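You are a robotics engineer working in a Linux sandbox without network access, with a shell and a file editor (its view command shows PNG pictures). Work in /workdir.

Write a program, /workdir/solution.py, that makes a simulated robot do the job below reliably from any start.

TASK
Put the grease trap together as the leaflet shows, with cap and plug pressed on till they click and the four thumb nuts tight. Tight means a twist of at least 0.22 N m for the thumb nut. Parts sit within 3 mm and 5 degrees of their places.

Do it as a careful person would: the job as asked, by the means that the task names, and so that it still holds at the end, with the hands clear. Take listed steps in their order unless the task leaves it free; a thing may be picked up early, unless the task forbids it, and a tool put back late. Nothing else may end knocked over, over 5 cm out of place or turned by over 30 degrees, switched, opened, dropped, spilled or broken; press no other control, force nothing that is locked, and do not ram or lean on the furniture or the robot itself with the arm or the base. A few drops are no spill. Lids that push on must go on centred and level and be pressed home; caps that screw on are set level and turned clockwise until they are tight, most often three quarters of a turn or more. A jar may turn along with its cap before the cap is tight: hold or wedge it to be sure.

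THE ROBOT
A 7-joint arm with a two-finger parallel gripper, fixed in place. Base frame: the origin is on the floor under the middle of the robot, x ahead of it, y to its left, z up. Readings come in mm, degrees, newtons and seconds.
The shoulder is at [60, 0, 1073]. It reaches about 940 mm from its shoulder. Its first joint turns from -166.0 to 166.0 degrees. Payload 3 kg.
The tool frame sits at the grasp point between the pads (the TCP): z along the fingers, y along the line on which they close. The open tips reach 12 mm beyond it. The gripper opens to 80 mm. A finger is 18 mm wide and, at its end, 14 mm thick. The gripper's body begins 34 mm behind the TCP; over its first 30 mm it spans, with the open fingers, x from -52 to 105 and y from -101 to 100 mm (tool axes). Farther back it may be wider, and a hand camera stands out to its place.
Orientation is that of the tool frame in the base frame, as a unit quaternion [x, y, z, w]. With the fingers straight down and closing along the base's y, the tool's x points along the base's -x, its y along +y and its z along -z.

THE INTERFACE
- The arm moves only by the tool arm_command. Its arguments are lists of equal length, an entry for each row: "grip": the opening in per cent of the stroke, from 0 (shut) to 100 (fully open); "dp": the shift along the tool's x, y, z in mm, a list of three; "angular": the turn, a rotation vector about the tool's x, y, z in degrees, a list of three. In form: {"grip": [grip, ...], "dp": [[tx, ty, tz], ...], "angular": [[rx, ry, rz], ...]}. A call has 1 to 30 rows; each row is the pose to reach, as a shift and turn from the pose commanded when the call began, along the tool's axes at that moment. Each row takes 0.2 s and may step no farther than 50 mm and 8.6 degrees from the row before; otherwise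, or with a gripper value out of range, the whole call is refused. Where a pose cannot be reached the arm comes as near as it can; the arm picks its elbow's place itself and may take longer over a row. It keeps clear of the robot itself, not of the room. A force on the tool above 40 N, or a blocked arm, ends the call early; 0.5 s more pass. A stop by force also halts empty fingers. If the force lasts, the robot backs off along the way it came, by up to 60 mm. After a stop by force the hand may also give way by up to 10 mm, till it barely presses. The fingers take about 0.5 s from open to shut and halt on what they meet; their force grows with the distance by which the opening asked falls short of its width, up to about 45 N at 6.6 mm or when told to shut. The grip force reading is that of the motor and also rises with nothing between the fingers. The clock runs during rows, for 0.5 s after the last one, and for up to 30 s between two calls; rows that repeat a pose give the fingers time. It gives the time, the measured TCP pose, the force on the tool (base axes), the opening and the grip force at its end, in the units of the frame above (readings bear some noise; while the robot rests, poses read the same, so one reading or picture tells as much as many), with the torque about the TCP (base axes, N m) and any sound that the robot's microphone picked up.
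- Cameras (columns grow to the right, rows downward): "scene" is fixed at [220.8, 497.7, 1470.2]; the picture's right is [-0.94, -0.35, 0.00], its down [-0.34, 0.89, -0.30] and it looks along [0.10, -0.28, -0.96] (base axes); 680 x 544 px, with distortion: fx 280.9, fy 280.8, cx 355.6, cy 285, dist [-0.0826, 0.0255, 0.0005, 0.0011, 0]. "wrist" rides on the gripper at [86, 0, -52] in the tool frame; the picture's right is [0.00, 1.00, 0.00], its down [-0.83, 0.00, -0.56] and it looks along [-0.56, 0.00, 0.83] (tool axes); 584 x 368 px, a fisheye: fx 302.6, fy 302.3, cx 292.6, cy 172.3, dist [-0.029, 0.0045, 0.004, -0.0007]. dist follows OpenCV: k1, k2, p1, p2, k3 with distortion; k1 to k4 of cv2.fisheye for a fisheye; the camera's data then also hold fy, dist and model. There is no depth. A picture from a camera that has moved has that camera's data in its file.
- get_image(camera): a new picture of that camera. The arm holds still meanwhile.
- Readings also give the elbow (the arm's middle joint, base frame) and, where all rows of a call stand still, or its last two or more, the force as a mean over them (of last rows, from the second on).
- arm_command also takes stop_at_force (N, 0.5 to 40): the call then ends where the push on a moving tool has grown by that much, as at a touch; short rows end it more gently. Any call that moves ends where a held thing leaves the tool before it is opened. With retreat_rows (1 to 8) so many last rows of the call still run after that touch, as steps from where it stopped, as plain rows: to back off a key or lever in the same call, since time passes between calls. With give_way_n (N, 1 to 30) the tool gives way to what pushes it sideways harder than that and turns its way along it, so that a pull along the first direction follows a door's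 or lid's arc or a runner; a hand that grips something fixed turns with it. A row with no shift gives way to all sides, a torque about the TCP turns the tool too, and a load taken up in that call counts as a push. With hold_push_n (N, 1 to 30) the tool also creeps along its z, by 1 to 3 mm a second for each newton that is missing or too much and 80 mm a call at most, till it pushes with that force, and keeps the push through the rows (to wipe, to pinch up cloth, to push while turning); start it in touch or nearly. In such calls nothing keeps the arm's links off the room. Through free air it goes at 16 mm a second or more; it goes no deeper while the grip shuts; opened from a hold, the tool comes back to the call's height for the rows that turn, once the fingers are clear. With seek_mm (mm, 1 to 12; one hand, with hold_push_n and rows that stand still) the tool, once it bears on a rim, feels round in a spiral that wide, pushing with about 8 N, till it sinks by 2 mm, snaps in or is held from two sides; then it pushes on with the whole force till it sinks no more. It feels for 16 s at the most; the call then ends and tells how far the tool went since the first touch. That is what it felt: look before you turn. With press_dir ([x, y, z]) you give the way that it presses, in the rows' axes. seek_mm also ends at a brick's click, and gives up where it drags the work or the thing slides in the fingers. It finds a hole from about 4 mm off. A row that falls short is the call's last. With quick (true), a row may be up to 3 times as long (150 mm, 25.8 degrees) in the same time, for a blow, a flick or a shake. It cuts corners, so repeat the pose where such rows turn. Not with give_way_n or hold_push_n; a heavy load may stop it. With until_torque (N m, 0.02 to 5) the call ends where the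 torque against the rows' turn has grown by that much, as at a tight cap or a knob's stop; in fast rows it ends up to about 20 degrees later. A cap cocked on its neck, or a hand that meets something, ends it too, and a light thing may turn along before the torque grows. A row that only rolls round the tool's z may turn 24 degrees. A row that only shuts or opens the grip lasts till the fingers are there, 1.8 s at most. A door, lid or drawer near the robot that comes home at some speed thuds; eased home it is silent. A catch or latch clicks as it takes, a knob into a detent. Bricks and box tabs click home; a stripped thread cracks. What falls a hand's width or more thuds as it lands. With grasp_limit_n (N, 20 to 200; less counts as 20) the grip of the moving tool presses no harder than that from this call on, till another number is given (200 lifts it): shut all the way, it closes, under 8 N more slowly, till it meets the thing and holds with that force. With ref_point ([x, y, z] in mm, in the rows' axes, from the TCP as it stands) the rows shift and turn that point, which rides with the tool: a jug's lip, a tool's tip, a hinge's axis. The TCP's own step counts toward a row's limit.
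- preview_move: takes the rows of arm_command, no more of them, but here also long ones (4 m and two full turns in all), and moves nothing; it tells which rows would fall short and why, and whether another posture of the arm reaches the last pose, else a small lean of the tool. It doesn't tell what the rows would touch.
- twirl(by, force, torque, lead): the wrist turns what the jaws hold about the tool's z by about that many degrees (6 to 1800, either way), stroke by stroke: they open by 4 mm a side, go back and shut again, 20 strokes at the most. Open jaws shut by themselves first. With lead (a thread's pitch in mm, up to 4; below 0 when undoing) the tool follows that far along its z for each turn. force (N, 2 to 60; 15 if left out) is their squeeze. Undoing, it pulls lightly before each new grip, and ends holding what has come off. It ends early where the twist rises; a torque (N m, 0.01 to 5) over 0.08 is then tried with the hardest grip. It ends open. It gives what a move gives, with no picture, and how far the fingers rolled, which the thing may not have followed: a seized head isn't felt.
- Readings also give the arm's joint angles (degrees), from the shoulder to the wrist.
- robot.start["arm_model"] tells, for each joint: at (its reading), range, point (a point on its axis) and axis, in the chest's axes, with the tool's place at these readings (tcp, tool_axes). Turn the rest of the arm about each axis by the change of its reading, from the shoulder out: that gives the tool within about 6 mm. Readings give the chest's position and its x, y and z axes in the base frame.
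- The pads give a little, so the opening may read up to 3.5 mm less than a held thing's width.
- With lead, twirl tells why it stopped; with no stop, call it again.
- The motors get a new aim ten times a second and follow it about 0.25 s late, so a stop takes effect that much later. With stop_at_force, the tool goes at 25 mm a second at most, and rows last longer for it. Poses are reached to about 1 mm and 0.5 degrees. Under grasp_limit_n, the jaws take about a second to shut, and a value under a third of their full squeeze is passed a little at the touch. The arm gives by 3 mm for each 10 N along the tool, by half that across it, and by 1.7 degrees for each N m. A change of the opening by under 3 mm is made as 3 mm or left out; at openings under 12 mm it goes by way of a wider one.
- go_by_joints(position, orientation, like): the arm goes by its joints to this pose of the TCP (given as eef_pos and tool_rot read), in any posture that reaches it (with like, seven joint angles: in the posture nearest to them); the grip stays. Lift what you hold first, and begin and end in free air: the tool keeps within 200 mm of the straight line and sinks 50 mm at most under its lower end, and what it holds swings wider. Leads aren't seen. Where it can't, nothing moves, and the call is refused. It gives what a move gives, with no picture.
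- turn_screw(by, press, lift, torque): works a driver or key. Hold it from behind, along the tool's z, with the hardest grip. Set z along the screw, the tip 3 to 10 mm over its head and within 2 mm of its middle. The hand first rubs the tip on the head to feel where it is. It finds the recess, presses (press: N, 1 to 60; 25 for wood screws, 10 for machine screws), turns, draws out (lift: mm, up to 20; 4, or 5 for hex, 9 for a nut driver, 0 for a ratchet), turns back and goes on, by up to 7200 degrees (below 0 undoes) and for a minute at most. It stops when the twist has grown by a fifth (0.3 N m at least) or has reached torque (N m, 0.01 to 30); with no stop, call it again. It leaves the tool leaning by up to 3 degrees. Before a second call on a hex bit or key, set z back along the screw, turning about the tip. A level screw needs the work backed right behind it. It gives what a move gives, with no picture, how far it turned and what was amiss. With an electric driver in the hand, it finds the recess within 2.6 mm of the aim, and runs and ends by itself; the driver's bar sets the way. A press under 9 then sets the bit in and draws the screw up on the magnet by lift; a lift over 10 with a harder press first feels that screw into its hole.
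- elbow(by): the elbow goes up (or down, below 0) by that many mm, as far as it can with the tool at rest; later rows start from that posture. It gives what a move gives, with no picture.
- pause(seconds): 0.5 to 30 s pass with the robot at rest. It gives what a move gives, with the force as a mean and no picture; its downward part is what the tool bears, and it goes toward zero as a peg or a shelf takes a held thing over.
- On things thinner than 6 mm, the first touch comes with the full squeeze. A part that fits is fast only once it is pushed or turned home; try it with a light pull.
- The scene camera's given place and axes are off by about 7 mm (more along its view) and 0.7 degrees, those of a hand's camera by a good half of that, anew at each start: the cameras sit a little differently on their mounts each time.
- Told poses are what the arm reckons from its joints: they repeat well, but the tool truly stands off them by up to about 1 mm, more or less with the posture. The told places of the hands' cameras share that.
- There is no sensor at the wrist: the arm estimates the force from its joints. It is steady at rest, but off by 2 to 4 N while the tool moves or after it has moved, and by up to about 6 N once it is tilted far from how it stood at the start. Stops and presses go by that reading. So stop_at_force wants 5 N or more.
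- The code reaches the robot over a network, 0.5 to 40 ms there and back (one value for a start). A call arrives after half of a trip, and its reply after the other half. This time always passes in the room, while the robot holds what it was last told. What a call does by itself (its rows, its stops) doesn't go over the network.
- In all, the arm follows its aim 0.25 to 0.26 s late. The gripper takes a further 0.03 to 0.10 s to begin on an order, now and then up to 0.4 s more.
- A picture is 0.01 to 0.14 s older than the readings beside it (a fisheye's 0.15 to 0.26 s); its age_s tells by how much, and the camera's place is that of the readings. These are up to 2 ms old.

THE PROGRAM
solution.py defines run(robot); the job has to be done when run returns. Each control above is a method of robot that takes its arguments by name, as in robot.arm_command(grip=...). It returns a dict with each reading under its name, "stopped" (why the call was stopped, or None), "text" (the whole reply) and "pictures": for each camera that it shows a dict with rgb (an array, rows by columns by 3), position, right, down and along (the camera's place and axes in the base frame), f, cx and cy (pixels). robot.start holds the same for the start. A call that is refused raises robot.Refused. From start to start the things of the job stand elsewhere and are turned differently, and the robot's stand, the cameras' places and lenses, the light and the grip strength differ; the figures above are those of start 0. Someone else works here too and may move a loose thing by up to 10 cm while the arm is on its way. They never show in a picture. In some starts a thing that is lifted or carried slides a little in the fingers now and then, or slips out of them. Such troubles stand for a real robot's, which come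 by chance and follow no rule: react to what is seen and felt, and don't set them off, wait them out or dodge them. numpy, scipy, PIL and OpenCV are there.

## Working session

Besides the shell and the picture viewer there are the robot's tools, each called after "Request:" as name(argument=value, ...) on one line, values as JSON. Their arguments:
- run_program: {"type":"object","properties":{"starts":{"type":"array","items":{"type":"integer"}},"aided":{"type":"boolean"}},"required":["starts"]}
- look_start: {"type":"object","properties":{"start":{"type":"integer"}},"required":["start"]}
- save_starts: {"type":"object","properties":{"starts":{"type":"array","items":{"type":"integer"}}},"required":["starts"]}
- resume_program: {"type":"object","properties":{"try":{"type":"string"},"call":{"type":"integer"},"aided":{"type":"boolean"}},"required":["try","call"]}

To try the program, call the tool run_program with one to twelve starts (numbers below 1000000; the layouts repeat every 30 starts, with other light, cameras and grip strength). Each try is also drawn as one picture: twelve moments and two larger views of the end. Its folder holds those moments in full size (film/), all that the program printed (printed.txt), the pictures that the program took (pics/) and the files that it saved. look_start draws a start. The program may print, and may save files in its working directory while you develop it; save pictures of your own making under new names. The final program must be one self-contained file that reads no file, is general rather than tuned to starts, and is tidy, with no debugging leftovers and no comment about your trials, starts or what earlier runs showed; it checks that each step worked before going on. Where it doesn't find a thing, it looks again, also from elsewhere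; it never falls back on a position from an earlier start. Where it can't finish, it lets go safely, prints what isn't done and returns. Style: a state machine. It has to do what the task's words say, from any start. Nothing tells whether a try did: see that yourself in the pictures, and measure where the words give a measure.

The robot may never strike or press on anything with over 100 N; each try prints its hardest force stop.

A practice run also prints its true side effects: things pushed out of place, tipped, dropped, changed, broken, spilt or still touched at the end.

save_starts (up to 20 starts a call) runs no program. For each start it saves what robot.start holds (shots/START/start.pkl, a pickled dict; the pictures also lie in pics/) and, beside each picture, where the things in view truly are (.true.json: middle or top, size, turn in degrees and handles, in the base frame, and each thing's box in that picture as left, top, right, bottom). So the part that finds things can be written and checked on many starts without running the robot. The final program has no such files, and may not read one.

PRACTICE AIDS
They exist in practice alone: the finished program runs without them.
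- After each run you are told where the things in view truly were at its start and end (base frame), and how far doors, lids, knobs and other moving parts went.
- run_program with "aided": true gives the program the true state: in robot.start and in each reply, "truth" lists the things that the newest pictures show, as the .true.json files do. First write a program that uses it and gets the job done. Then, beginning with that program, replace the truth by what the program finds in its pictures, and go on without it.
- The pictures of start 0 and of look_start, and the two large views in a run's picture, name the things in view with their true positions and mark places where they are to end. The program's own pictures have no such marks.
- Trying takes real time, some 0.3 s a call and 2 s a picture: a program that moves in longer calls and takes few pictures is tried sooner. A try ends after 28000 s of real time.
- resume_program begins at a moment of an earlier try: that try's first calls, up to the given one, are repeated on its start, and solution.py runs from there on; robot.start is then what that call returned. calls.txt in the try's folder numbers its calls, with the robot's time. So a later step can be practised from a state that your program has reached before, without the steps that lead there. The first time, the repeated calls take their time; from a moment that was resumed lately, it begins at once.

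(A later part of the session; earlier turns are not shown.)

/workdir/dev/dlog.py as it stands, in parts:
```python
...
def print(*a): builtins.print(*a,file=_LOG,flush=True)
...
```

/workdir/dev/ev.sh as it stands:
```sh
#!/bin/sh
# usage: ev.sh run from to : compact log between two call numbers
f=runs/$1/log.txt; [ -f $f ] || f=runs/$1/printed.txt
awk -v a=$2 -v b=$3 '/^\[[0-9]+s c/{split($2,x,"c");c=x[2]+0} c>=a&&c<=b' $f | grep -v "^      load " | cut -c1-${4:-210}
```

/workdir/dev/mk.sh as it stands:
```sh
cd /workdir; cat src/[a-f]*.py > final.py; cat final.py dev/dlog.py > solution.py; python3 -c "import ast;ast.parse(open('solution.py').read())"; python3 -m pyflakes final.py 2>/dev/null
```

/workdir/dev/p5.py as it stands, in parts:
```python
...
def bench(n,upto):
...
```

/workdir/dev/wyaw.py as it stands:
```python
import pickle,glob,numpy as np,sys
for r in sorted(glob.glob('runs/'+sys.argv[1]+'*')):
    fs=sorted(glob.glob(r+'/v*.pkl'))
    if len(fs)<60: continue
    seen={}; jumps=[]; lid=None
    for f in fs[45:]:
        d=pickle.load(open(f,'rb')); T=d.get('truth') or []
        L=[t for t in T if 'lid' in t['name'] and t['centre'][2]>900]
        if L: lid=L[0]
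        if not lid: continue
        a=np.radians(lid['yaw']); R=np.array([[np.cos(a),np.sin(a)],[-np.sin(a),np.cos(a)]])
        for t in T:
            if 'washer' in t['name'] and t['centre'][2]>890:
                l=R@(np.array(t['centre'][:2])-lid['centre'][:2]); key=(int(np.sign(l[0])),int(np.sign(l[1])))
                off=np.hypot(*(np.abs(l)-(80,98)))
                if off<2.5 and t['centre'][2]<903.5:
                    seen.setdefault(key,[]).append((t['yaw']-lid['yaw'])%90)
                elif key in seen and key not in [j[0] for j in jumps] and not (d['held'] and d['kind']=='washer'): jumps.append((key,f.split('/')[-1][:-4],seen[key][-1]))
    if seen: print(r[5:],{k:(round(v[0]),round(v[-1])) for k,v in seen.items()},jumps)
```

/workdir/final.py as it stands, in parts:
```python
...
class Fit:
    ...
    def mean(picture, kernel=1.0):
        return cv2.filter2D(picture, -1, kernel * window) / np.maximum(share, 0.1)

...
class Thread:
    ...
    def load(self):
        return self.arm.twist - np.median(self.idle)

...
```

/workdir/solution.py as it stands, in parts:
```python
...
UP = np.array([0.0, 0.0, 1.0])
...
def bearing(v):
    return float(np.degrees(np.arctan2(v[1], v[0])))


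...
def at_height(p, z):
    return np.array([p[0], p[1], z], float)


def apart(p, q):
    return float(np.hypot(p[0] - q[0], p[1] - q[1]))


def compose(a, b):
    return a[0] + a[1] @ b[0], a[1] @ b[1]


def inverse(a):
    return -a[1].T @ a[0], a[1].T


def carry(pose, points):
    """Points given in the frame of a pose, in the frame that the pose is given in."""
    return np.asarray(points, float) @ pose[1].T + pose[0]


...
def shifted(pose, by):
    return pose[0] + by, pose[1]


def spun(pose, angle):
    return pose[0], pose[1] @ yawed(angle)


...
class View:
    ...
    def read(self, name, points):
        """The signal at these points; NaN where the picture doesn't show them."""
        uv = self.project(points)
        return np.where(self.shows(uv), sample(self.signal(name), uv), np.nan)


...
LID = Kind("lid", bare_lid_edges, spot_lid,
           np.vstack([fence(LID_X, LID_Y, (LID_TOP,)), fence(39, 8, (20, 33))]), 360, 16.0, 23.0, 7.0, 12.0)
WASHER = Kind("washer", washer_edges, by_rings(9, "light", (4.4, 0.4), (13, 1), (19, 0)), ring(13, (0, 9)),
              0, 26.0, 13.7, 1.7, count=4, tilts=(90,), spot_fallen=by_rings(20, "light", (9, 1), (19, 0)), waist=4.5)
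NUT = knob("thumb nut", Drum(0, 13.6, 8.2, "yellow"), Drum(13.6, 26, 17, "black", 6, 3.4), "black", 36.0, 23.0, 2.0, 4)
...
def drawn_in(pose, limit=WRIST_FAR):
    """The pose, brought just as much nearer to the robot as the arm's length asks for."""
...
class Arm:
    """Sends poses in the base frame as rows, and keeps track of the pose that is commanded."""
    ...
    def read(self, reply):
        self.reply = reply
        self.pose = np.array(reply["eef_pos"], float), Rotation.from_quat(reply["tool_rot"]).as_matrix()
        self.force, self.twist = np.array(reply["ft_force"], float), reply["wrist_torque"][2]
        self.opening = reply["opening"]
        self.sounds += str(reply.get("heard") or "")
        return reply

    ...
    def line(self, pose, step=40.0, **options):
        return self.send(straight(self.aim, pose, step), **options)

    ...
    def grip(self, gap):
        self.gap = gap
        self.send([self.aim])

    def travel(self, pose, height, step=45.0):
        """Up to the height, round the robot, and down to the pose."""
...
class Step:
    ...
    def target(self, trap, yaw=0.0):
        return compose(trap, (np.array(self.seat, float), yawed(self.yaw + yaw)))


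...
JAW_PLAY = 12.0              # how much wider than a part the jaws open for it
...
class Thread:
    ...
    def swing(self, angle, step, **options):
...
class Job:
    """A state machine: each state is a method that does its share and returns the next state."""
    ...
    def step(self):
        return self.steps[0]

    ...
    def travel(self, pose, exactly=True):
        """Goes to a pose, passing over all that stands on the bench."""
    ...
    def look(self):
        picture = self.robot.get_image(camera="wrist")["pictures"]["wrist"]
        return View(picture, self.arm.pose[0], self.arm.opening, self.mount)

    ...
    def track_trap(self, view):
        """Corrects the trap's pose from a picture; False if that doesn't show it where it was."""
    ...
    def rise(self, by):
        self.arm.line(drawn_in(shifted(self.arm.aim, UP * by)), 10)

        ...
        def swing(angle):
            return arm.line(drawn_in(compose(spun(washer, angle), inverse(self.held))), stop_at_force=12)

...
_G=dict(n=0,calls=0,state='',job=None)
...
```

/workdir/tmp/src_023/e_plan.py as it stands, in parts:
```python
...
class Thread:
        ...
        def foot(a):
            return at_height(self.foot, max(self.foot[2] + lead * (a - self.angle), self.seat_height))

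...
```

View /workdir/tmp/a.png

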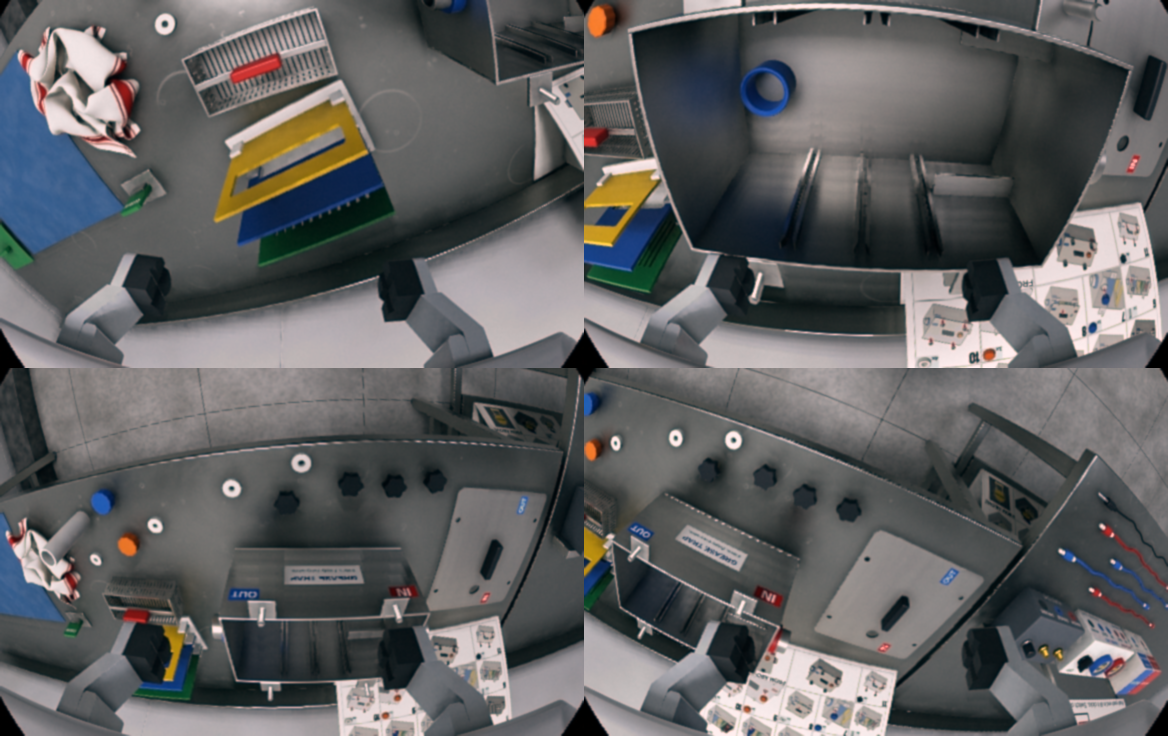

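```bash
cd /workdir; cat > dev/cast4.py <<'E'
import glob,pickle,cv2,numpy as np,sys
np.set_printoptions(precision=3,suppress=True,linewidth=170)
for r in sys.argv[1:]:
    fs=sorted(glob.glob('runs/'+r+'/v*.pkl')); M=[];B=[]
    for f in fs[::2]:
        im=pickle.load(open(f,'rb'))['pic']['rgb']; im=(im if im.ndim==3 else cv2.imdecode(im,1)).astype(np.float32)
        lit=im[(im.max(2)>30)&(im.max(2)<235)]; M.append(np.median(lit/lit.mean(1,keepdims=True),0))
        s=im[-12:,100:-100].reshape(-1,3); B.append([*np.median(s/s.mean(1,keepdims=True),0),s.mean()])
    M=np.array(M);B=np.array(B); print(r,len(M),'all',np.median(M,0),np.ptp(M,axis=0),'body',np.median(B,0),np.ptp(B,axis=0))
E
python3 dev/cast4.py 041_start162 041_start163 039_start152 039_start155 039_start161 040_start185; sh dev/ev.sh 041_start163 398 700 170 | grep -v "fit track_trap\|noted\|view sup" | awk '/screw|tighten|check|inspect|>>/' | head -70
```

```text
041_start162 114 all [0.518 1.064 1.415] [0.026 0.016 0.031] body [  0.516   1.054   1.427 125.093] [ 0.099  0.077  0.166 89.757]
041_start163 78 all [0.955 1.023 1.02 ] [0.016 0.011 0.014] body [    nan     nan     nan 114.222] [   nan    nan    nan 93.427]
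039_start152 68 all [1.043 1.003 0.953] [0.017 0.01  0.019] body [  1.025   1.      0.976 115.766] [ 0.034  0.012  0.044 83.615]
039_start155 71 all [1.032 1.024 0.942] [0.014 0.011 0.016] body [  1.017   1.015   0.968 116.276] [ 0.025  0.012  0.036 67.187]
039_start161 68 all [1.023 0.998 0.976] [0.012 0.01  0.015] body [  1.01    0.991   1.    111.997] [ 0.024  0.009  0.024 63.642]
040_start185 43 all [1.185 0.985 0.828] [0.019 0.006 0.025] body [  1.167   0.983   0.849 107.875] [ 0.037  0.007  0.04  78.907]
[779s c399 692r] check washer sounds 
    look v073_check [ 440.9  380.6 1010.2] spin 0 err [ 0.4 -0.5  0.2] q3 -2.7
      >> 822.9 [656.2 405.7 939. ] [-1.1  0.5  1.3] open 33.8 ['the tool went since the first touch: [-0.1, 0.0, 0.0]', 'stopped in row 5: it sank and bears again, or is 
[824s c419 747r] screw thumb nut over 10.1 F [-1.5  0.   1.5] xy [-0.2  0.3]
[893s c448 922r] check thumb nut sounds 
    look v078_check [ 631.1  388.  1009.8] spin 0 err [-0.3 -0.8 -0.2] q3 -13.1
      >> 948.5 [463.3 242.7 937.9] [ 0.4 -0.1 -0.5] open 33.8 ['the tool went since the first touch: [-0.1, 1.9, -1.2]', 'stopped in row 5: it sank and bears again, or is
[948s c468 989r] screw thumb nut over 8.9 F [ 0.4 -0.1 -0.5] xy [-1.1  0.2]
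[1017s c497 1159r] check thumb nut sounds 
    look v083_check [ 437.3  225.9 1010.2] spin 0 err [ 0.3 -0.   0.2] q3 14.7
[1064s c515 1193r] screw thumb nut over 7.3 F [ 0.4 -0.7  1.1] xy [-0.5 -0.7]
[1133s c544 1376r] check thumb nut sounds 
    look v088_check [ 632.7  233.  1010.5] spin 0 err [ 1.3 -0.4  0.5] q3 -7.6
[1180s c562 1419r] screw thumb nut over 8.6 F [0.5 0.5 1.3] xy [ 0.  -0.2]
[1250s c591 1626r] check thumb nut sounds 
    look v093_check [ 440.5  379.5 1010. ] spin 0 err [-0.1 -0.2  0. ] q3 17.3
[1259s c596 1631r] tighten thumb nut 
    look v094_tighten [ 633.5  387.9 1009.8] spin 0 err [ 0.  -0.1 -0.2] q3 11.6
[1293s c613 1685r] check thumb nut sounds 
    look v095_check [ 632.6  388.9 1009.9] spin 0 err [-0.3 -0.2 -0.1] q3 0.6
[1301s c618 1690r] tighten thumb nut 
    look v096_tighten [ 439.3  226.2 1009.9] spin -0 err [-0.3  0.1 -0.1] q3 0.0
[1330s c632 1742r] check thumb nut sounds 
    look v097_check [ 439.3  226.3 1009.8] spin 0 err [-0.3  0.4 -0.2] q3 0.7
[1334s c634 1744r] tighten thumb nut 
    look v098_tighten [ 633.7  234.2 1009.8] spin 0 err [ 0.3 -0.1 -0.2] q3 -2.7
[1369s c651 1802r] check thumb nut sounds 
    look v099_check [ 633.5  234.6 1009.9] spin -0 err [ 0.2  0.4 -0.1] q3 -1.0
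[1376s c656 1807r] tighten thumb nut 
    look v100_tighten [ 439.8  379.8 1009.8] spin 0 err [-0.3 -0.1 -0.2] q3 10.8
[1408s c673 1858r] check thumb nut sounds 
    look v101_check [ 441.2  379.3 1009.6] spin 0 err [ 0.  -0.2 -0.4] q3 23.1
[1415s c678 1863r] tighten thumb nut 
    look v102_tighten [ 633.5  387.9 1009.9] spin 0 err [ 0.3 -0.6 -0.1] q3 16.5
      >> 1437.3 [657.  405.5 928.5] [ 1.1  0.2 -0.2] open 34.2 ['stopped in row 9: the torque grew by the amount asked; the commanded pose is now the measured one']
[1443s c694 1924r] check thumb nut sounds 
    look v103_check [ 633.   389.  1009.7] spin 0 err [ 0.1 -0.4 -0.3] q3 0.6
[1452s c699 1953r] tighten thumb nut 
    look v104_tighten [ 439.8  225.2 1009.8] spin 0 err [-0.2 -0.3 -0.2] q3 -0.1
      >> 1471.3 [463.6 241.7 929.5] [-0.3  0.2  1. ] open 34.2 ['stopped in row 14: the torque grew by the amount asked; the commanded pose is now the measured one']/workdir/dev/cast4.py:8: RuntimeWarning: invalid value encountered in divide
  s=im[-12:,100:-100].reshape(-1,3); B.append([*np.median(s/s.mean(1,keepdims=True),0),s.mean()])
```

```bash
cd /workdir; cat dev/probe_w.py; cat dev/wheld.py; python3 - <<'E'
import pickle,glob,numpy as np
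for f in sorted(glob.glob('runs/041_start163/v*.pkl')):
    n=int(f.split('/v')[1][:3])
    if n in (63,64,78,83,96,97,98,99,100,101,102,103,104,105):
        T=pickle.load(open(f,'rb'))['truth']
        print(f[-16:],[(t['name'][-6:],t['centre'],t['yaw'],t['tilt']) for t in T if 'lid' in t['name'] or (np.hypot(t['centre'][0]-463,t['centre'][1]-243)<15)])
E
```

```text
_TEST.update(quick=0)
_TEST.clear()
def _trim(self):
    if self.steps and not _G.get('trimmed'):
        _G['trimmed']=1; self.steps=[s for s in self.steps if s.kind in (LID,WASHER,NUT)]
_go_on=Job.go_on
def _go_on2(self):
    nuts=[s for s in self.bench.done if s.thread]
    if len(nuts)==4 and all(s.thread.turned>SNUG_RUN-10 for s in nuts): return self.experiment
    return _go_on(self)
_go_on2.__name__='go_on'
Job.go_on=_go_on2
def experiment(self):
    a=self.arm; nuts=[s for s in self.bench.done if s.thread]; dead=set(); t0=time.time(); yaw={}
    seats=[s.target(self.bench.trap)[0] for s in nuts]
    def check(tag,i):
        T=self.robot.get_image(camera='scene')['truth']; ny=None
        for t in T:
            k=int(np.argmin([apart(t['centre'],s) for s in seats]))
            if 'lid' in t['name']: yaw['lid']=t['yaw']
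            if 'nut' in t['name'] and k==i: ny=t['yaw']
            if 'washer' in t['name'] and apart(t['centre'],seats[k])<40 and k not in dead:
                if t['centre'][2]>903.5:
                    dead.add(k); m=f"JUMP {tag} nut{nuts[i].seat[:2]} washer{nuts[k].seat[:2]} rel {(yaw.get(k,0)-yaw.get('lid',0))%360:.0f} c{_G['calls']}"
                    builtins.print(m); print(m)
                else: yaw[k]=t['yaw']
        _G['calls']+=1
        print('   X',tag,i,'turned %.1f'%nuts[i].thread.turned,'nutyaw',ny,'load %.2f'%nuts[i].thread.load(),'nW',sum('washer' in t['name'] for t in T))
    def touch(n):
        for _ in range(12):
            if n.angle-n.last<70: n.regrip(n.first); n.swing(n.angle-1,3.0)
            if n.swing(n.angle-60,2.0,until_torque=0.25): return
    count=Counter()
    for phase in 'APBUC':
        for i,step in enumerate(nuts):
            if i in dead: continue
            self.steps=[step]; self.tries.clear(); n=step.thread
            if not self.grip_nut():
                self.let_go(); self.rise(30); continue
            if phase=='U': n.regrip(n.first-70)
            for c in range({'A':7,'P':1,'B':8,'U':1,'C':9}[phase]):
                if i in dead: break
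                tag=f'{phase}{c}'; count[phase]+=1
                if phase=='A':
                    touch(n); check(tag+'in',i)
                    if n.first-n.angle<25: n.regrip(n.first-50)
                    n.swing(n.angle+22,5.0); check(tag+'out',i)
                if phase=='P': touch(n); check(tag+'in',i)
                if phase=='B':
                    n.swing(n.angle-20,5.0); check(tag+'in',i)
                    n.swing(n.angle+19,5.0); check(tag+'out',i)
                if phase=='U': n.swing(n.angle+35,5.0); check(tag+'out',i)
                if phase=='C':
                    if n.angle-n.last<100: n.regrip(n.first-10)
                    n.swing(n.angle-80,5.0,until_torque=0.5); n.swing(n.angle-10,3.0); check(tag+'in',i)
                    if n.first-n.angle<50: n.regrip(n.first-60)
                    n.swing(n.angle+48,5.0); check(tag+'out',i)
            self.let_go(); self.rise(30); check(phase+'left',i)
    builtins.print('cycles',dict(count),'rel',[round((yaw.get(k,0)-yaw.get('lid',0))%360) for k in range(4)],round(time.time()-t0),'r')
    self.steps=[]
    return self.finish
Job.experiment=experiment
import pickle,glob,numpy as np
from scipy.spatial.transform import Rotation as R
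rows=[]
for r in sorted(glob.glob('runs/03[39]*')+glob.glob('runs/040*')+glob.glob('runs/027*')):
    prev=None
    for f in sorted(glob.glob(r+'/v*_approach.pkl')+glob.glob(r+'/v*_bring.pkl')):
        d=pickle.load(open(f,'rb'))
        if d['kind']!='washer' or not d.get('truth'): continue
        ax=R.from_quat(d['quat']).as_matrix(); h=np.degrees(np.arctan2(ax[1,1],ax[0,1]))
        W=[t for t in d['truth'] if 'washer' in t['name'] and np.linalg.norm(np.array(t['centre'])-d['p'])<(80 if 'approach' in f else 25)]
        if not W: continue
        w=min(W,key=lambda t:np.linalg.norm(np.array(t['centre'])-d['p'])); rel=(w['yaw']-h)%360
        if 'approach' in f: prev=rel
        elif prev is not None: rows.append((prev,rel,d['opening'])); prev=None
a=np.array(rows); np.save('tmp/wheld.npy',a); print(len(a))
ch=(a[:,1]-a[:,0]+180)%360-180; print('change',np.percentile(ch,[2,10,25,50,75,90,98]).round(1))
for N in range(5,33):
    z=np.exp(1j*N*np.radians(a[:,1])); z0=np.exp(1j*N*np.radians(a[:,0]))
    print(N,'held %.2f at %.1f'%(abs(z.mean()),np.degrees(np.angle(z.mean()))/N),'before %.2f'%abs(z0.mean()),'change corr %.2f'%abs((z0*np.clip(ch,-15,15)).mean()),'open corr %.3f'%abs((z*(a[:,2]-a[:,2].mean())).mean()))
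3/v063_check.pkl [('ap lid', [560.0, 325.0, 909.0], -89.0, 0), ('washer', [463.0, 244.0, 902.0], 116.0, 0)]
63/v064_find.pkl [('ap lid', [560.0, 325.0, 909.0], -89.0, 0), ('washer', [463.0, 244.0, 902.0], 116.0, 0)]
3/v078_check.pkl [('ap lid', [560.0, 325.0, 909.0], -89.0, 0), ('washer', [463.0, 244.0, 902.0], 116.0, 0)]
3/v083_check.pkl [('ap lid', [560.0, 324.0, 909.0], -89.0, 0), ('washer', [464.0, 243.0, 902.0], 116.0, 0), ('mb nut', [463.0, 243.0, 920.0], -109.0, 0)]
v096_tighten.pkl [('ap lid', [560.0, 324.0, 909.0], -89.0, 0), ('washer', [464.0, 242.0, 902.0], 116.0, 0), ('mb nut', [463.0, 243.0, 920.0], -109.0, 0)]
3/v097_check.pkl [('ap lid', [560.0, 324.0, 909.0], -89.0, 0), ('washer', [464.0, 242.0, 902.0], 116.0, 0), ('mb nut', [463.0, 243.0, 919.0], -129.0, 0)]
v098_tighten.pkl [('ap lid', [560.0, 324.0, 909.0], -89.0, 0), ('washer', [464.0, 242.0, 902.0], 116.0, 0), ('mb nut', [463.0, 243.0, 919.0], -129.0, 0)]
3/v099_check.pkl [('ap lid', [561.0, 324.0, 909.0], -89.0, 0), ('washer', [464.0, 242.0, 902.0], 116.0, 0), ('mb nut', [463.0, 243.0, 919.0], -129.0, 0)]
v100_tighten.pkl [('ap lid', [561.0, 324.0, 909.0], -89.0, 0), ('washer', [464.0, 242.0, 902.0], 116.0, 0), ('mb nut', [463.0, 243.0, 919.0], -129.0, 0)]
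3/v101_check.pkl [('ap lid', [561.0, 324.0, 909.0], -89.0, 0), ('washer', [464.0, 242.0, 902.0], 116.0, 0), ('mb nut', [463.0, 243.0, 919.0], -129.0, 0)]
v102_tighten.pkl [('ap lid', [561.0, 324.0, 909.0], -89.0, 0), ('washer', [464.0, 242.0, 902.0], 116.0, 0), ('mb nut', [463.0, 243.0, 919.0], -129.0, 0)]
3/v103_check.pkl [('ap lid', [561.0, 324.0, 909.0], -89.0, 0), ('washer', [473.0, 241.0, 909.0], 135.0, 0), ('mb nut', [463.0, 242.0, 919.0], -115.0, 0)]
v104_tighten.pkl [('ap lid', [561.0, 324.0, 909.0], -89.0, 0), ('washer', [473.0, 241.0, 908.0], 135.0, 0), ('mb nut', [463.0, 242.0, 919.0], -115.0, 0)]
3/v105_check.pkl [('ap lid', [561.0, 324.0, 909.0], -89.0, 0), ('washer', [469.0, 235.0, 908.0], 92.0, 0), ('mb nut', [463.0, 242.0, 919.0], -159.0, 0)]
```

```bash
cd /workdir; python3 dev/wyaw.py 03 | awk '{print}' | grep -v "\[\]$" | cut -c1-220; python3 dev/wyaw.py 02 | grep -v "\[\]$" | cut -c1-220; python3 -c "import mujoco; print(mujoco.__version__)"
```

```text
032_start119 {(-1, 1): (29, 29), (1, -1): (76, 76)} [((-1, 1), 'v222_check', 29.0)]
033_start119 {(-1, 1): (88, 89), (1, -1): (64, 63), (1, 1): (17, 18), (-1, -1): (85, 86)} [((-1, -1), 'v110_check', 86.0)]
033_start120 {(-1, -1): (17, 18), (1, 1): (8, 9), (1, -1): (4, 6), (-1, 1): (76, 76)} [((-1, 1), 'v115_check', 76.0)]
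033_start135 {(-1, 1): (58, 57), (1, 1): (3, 2), (-1, -1): (12, 12), (1, -1): (18, 17)} [((1, -1), 'v097_check', 17.0)]
033_start136 {(1, 1): (24, 24), (-1, -1): (88, 88), (-1, 1): (67, 32), (1, -1): (1, 1)} [((-1, -1), 'v098_check', 88.0), ((-1, 1), 'v108_check', 68.0)]
039_start150 {(-1, -1): (18, 18), (1, 1): (75, 74), (1, -1): (29, 29), (-1, 1): (77, 78)} [((-1, 1), 'v084_check', 77.0)]
039_start157 {(-1, 1): (46, 45), (1, -1): (53, 52), (1, 1): (34, 34), (-1, -1): (33, 33)} [((-1, -1), 'v094_check', 33.0)]
039_start158 {(-1, 1): (13, 12), (1, -1): (11, 11), (1, 1): (71, 70), (-1, -1): (68, 68)} [((-1, -1), 'v101_check', 68.0)]
039_start161 {(-1, 1): (67, 66), (1, -1): (88, 88), (1, 1): (33, 33), (-1, -1): (39, 38)} [((-1, -1), 'v097_check', 39.0)]
020_start115 {(-1, 1): (81, 80), (-1, -1): (36, 33), (1, 1): (31, 35), (1, -1): (55, 55)} [((1, 1), 'v063_check', 35.0), ((-1, -1), 'v077_check', 33.0)]
020_start90 {(-1, -1): (19, 18), (-1, 1): (12, 12), (1, 1): (78, 78), (1, -1): (4, 3)} [((1, 1), 'v068_check', 78.0)]
020_start92 {(-1, 1): (61, 62), (1, 1): (21, 22), (-1, -1): (37, 37), (1, -1): (20, 19)} [((-1, 1), 'v072_check', 62.0)]
020_start93 {(-1, -1): (3, 0), (-1, 1): (20, 1), (1, -1): (73, 71), (1, 1): (4, 88)} [((1, 1), 'v117_check', 4.0)]
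020_start94 {(-1, 1): (69, 71), (1, 1): (1, 6), (-1, -1): (1, 1), (1, -1): (71, 71)} [((1, -1), 'v068_check', 71.0), ((-1, -1), 'v072_check', 1.0)]
023_start128 {(-1, 1): (19, 20), (1, -1): (4, 4), (1, 1): (72, 70), (-1, -1): (69, 70)} [((1, -1), 'v095_check', 4.0)]
023_start143 {(1, 1): (8, 44), (-1, -1): (37, 34), (-1, 1): (44, 44), (1, -1): (4, 4)} [((1, 1), 'v079_find', 8.0), ((1, -1), 'v129_check', 4.0), ((-1, 1), 'v162_check', 44.0), ((-1, -1), 'v174_check', 35.0)]
027_start132 {(-1, 1): (50, 52), (1, -1): (12, 18), (1, 1): (85, 86), (-1, -1): (25, 19)} [((1, -1), 'v098_check', 19.0)]
027_start137 {(-1, 1): (27, 26), (1, -1): (22, 22), (1, 1): (38, 37), (-1, -1): (30, 29)} [((1, -1), 'v093_check', 22.0)]
3.10.0
```

```bash
cd /workdir; cat > dev/mj_ring.py <<'E'
import mujoco,numpy as np,sys
from scipy.spatial.transform import Rotation as R
def model(kind,lid):
    g='';assets=''
    ri,ro=.0044,.013
    for k in range(10):
        a=2*np.pi*k/10
        if kind=='box':
            g+=f'<geom type="box" size="{(ro-ri)/2} {ro*np.tan(np.pi/10)} .0045" pos="{(ro+ri)/2*np.cos(a)} {(ro+ri)/2*np.sin(a)} .0045" euler="0 0 {np.degrees(a)}"/>'
        else:
            v=[(r*np.cos(b),r*np.sin(b),z) for r in (ri,ro) for b in (a,a+np.pi/5) for z in (0,.009)]
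            assets+=f'<mesh name="m{k}" vertex="{" ".join(str(x) for p in v for x in p)}"/>'; g+=f'<geom type="mesh" mesh="m{k}"/>'
    h=.0045
    if lid=='one': L=[(-.139,.139,-.111,.111)]
    else: L=[(-.139,.139,-.098+h,.098-h),(-.139,.139,.098+h,.111),(-.08+h,.08-h,.098-h,.098+h),(.08+h,.139,.098-h,.098+h)]
    l=''.join(f'<geom type="box" size="{(b-a)/2} {(d-c)/2} .0025" pos="{(a+b)/2} {(c+d)/2} -.0025"/>' for a,b,c,d in L)
    return mujoco.MjModel.from_xml_string(f'<mujoco><asset>{assets}</asset><worldbody><body><freejoint/>{l}</body><body><freejoint/>{g}</body></worldbody></mujoco>')
rng=np.random.default_rng(0)
for kind in ('box','mesh'):
  for lid in ('one','holes'):
    m=model(kind,lid); d=mujoco.MjData(m); N=300000; bad=[]
    yaw=rng.uniform(0,36,N); tl=10**rng.uniform(-7,-3,N)[:,None]*rng.normal(size=(N,2)); off=rng.uniform(-.0006,.0006,(N,2)); pen=10**rng.uniform(-6.5,-4,N)
    q=(R.from_rotvec(np.c_[tl,0*yaw])*R.from_euler('z',yaw[:,None],degrees=True)).as_quat()[:,[3,0,1,2]]
    for i in range(N):
        d.qpos[7:10]=.08+off[i,0],.098+off[i,1],-pen[i]; d.qpos[10:]=q[i]
        mujoco.mj_kinematics(m,d); mujoco.mj_collision(m,d)
        if d.ncon:
            k=d.contact.dist.argmin()
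            if d.contact.dist[k]<-.0006: bad.append((yaw[i],d.contact.dist[k]*1e3,np.log10(np.hypot(*tl[i])),np.log10(pen[i]),*off[i]*1e3,*d.contact.frame[k,:3],*d.contact.geom[k]))
    bad=np.array(bad); np.set_printoptions(precision=2,suppress=True,linewidth=170); print(kind,lid,len(bad))
    if len(bad): print(np.histogram(bad[:,0],36,(0,36))[0]); print(bad[:6])
E
time python3 dev/mj_ring.py
```

```text
box one 0
box holes 0
mesh one 0
mesh holes 0
real	0m32.013s
user	0m31.820s
sys	0m0.136s
```

```bash
cd /workdir; cat > dev/mj_ring2.py <<'E'
import mujoco,numpy as np,sys
from scipy.spatial.transform import Rotation as R
np.set_printoptions(precision=2,suppress=True,linewidth=170)
def ring(kind):
    g='';assets='';ri,ro=.0044,.013
    for k in range(10):
        a=2*np.pi*k/10
        if kind=='box':
            g+=f'<geom type="box" size="{(ro-ri)/2} {ro*np.tan(np.pi/10)} .0045" pos="{(ro+ri)/2*np.cos(a)} {(ro+ri)/2*np.sin(a)} .0045" euler="0 0 {np.degrees(a)}"/>'
        else:
            v=[(r*np.cos(b)/np.cos(np.pi/10),r*np.sin(b)/np.cos(np.pi/10),z) for r in (ri,ro) for b in (a-np.pi/10,a+np.pi/10) for z in (0,.009)]
            assets+=f'<mesh name="m{k}" vertex="{" ".join(str(x) for p in v for x in p)}"/>'; g+=f'<geom type="mesh" mesh="m{k}"/>'
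    return assets,g
rng=np.random.default_rng(0)
for kind in ('box','mesh'):
  for other in ('stud','lid','lidholes'):
    assets,g=ring(kind); h=.0045
    L={'lid':[(-.139,.139,-.111,.111)],'lidholes':[(-.139,.139,-.098+h,.098-h),(-.139,.139,.098+h,.111),(-.08+h,.08-h,.098-h,.098+h),(.08+h,.139,.098-h,.098+h)],'stud':[]}[other]
    l=''.join(f'<geom type="box" size="{(b-a)/2} {(d-c)/2} .0025" pos="{(a+b)/2} {(c+d)/2} -.0025"/>' for a,b,c,d in L) or '<geom type="cylinder" size=".004 .012" pos=".08 .098 .007"/>'
    m=mujoco.MjModel.from_xml_string(f'<mujoco><asset>{assets}</asset><worldbody><body><freejoint/>{l}</body><body><freejoint/>{g}</body></worldbody></mujoco>')
    d=mujoco.MjData(m); N=1000000; bad=[]
    yaw=rng.uniform(0,36,N); tl=10**rng.uniform(-10,-2.5,N)[:,None]*rng.normal(size=(N,2)); pen=10**rng.uniform(-8,-3.7,N)
    off=rng.uniform(-.0004,.0004,(N,2))
    if other=='stud':
        a=np.radians(yaw+36*rng.integers(0,10,N)); off=np.c_[np.cos(a),np.sin(a)]*(.0004+pen)[:,None]+np.c_[-np.sin(a),np.cos(a)]*rng.uniform(-1.3e-4,1.3e-4,N)[:,None]
    q=(R.from_rotvec(np.c_[tl,0*yaw])*R.from_euler('z',yaw[:,None],degrees=True)).as_quat()[:,[3,0,1,2]]
    for i in range(N):
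        d.qpos[7:10]=.08+off[i,0],.098+off[i,1],-pen[i]; d.qpos[10:]=q[i]
        mujoco.mj_kinematics(m,d); mujoco.mj_collision(m,d)
        if d.ncon:
            k=d.contact.dist.argmin()
            if d.contact.dist[k]<-.001: bad.append((yaw[i],d.contact.dist[k]*1e3,np.log10(np.hypot(*tl[i])),np.log10(pen[i]),*off[i]*1e3,*d.contact.frame[k,:3],*d.contact.geom[k]))
    bad=np.array(bad); print(kind,other,len(bad),flush=True)
    if len(bad): print(np.histogram(bad[:,0],36,(0,36))[0]); print(bad[:6])
E
time python3 dev/mj_ring2.py
```

```text
box stud 0
box lid 0
box lidholes 0
mesh stud 0
mesh lid 0
mesh lidholes 0
real	2m24.343s
user	2m22.719s
sys	0m0.379s
```

```bash
cd /workdir; cat > dev/probe_p.py <<'E'

def _trim(self):
    if self.steps and not _G.get('trimmed'):
        _G['trimmed']=1; self.steps=[s for s in self.steps if s.kind in (LID,WASHER)]+[s for s in self.steps if s.kind is NUT][:1]
_go_on=Job.go_on
def _go_on2(self):
    nuts=[s for s in self.bench.done if s.thread]
    if nuts and nuts[0].thread.tight: return self.experiment
    return _go_on(self)
_go_on2.__name__='go_on'
Job.go_on=_go_on2
_HANDS={}
_settle=Job.settle
def _settle2(self):
    _HANDS[self.step.seat[:2]]=(self.held,compose(self.arm.pose,self.held),self.step.target(self.bench.trap)[0]); return _settle(self)
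_settle2.__name__='settle'
Job.settle=_settle2
_grip3=Arm.grip
def _grip4(self,gap):
    _grip3(self,gap)
    if _G['state']=='settle' and not gap:
        T=self.robot.get_image(camera='wrist').get('truth') or []; _G['calls']+=1
        print('      W',self.opening,'%.2f'%bearing(self.pose[1][:,1]),[t['yaw'] for t in T if 'washer' in t['name'] and apart(t['centre'],self.pose[0])<12])
Arm.grip=_grip4
def experiment(self):
    a=self.arm; step=[s for s in self.bench.done if s.thread][0]; n=step.thread; t0=time.time(); rng=np.random.default_rng(int(abs(self.bench.trap[0][0])*100))
    live=[k for k in _HANDS if k!=step.seat[:2]]; out=[]
    def state():
        T=self.robot.get_image(camera='scene')['truth']; _G['calls']+=1; S={}
        lid=[t for t in T if 'lid' in t['name']]; lid=lid[0]['yaw'] if lid else bearing(self.bench.trap[1][:,0])
        for k in live:
            seat=carry(self.bench.trap,(*k,161.5)); W=sorted((t for t in T if 'washer' in t['name']),key=lambda t:np.linalg.norm(t['centre']-seat))
            if W and np.linalg.norm(W[0]['centre']-seat)<4.5 and W[0]['centre'][2]<903.5: S[k]=(W[0]['yaw']-lid)%360
            else: print('   gone',k,[(t['centre'],t['tilt']) for t in W])
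        return S
    self.steps=[step]; last=state()
    for cycle in range(45):
        if not live or time.time()-t0>2600: break
        for k in live:
            held,pose,seen=_HANDS[k]; pose=shifted(pose,UP*0.7+carry(self.bench.trap,(*k,157))-seen); d=rng.uniform(2,8)
            hand=lambda x:drawn_in(compose(spun(pose,x),inverse(held)))
            a.gap=WASHER.width+JAW_PLAY; a.travel(drawn_in(shifted(hand(-d/2),UP*6)),945.0); a.line(hand(-d/2),3,stop_at_force=10); a.grip(0.0); a.line(hand(d/2)); a.grip(WASHER.width+JAW_PLAY)
        self.rise(40)
        n.foot,n.angle=at_height(step.target(self.bench.trap)[0]+n.offset,n.foot[2]),n.first-55
        a.gap=NUT.width+JAW_PLAY; self.travel(drawn_in(shifted(n.hand(n.angle),UP*30)))
        self.track_trap(self.look()); before=state()
        for k in list(live):
            if k not in before: out.append(('turn',k,last.get(k))); live.remove(k); print('   JUMP turn',k,last.get(k))
        a.line(n.hand(n.angle),4,stop_at_force=10); a.grip(0.0); mid=n.angle
        n.swing(mid+50,8.0); n.swing(mid-50,5.0,until_torque=0.5); n.swing(n.angle-6,3.0)
        a.grip(NUT.width+JAW_PLAY); self.rise(30)
        last=state()
        for k in list(live):
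            print('   P',cycle,k[0],k[1],before[k],last.get(k,-1))
            if k not in last: out.append(('nut',k,before[k])); live.remove(k)
    builtins.print('cycles',cycle,'nut',step.seat[:2],out,round(time.time()-t0),'r')
    self.steps=[]
    return self.finish
Job.experiment=experiment
E
sh dev/mk.sh; cat dev/probe_p.py >> solution.py; python3 -c "import ast;ast.parse(open('/workdir/solution.py').read())"
```

```text
(no output)
```

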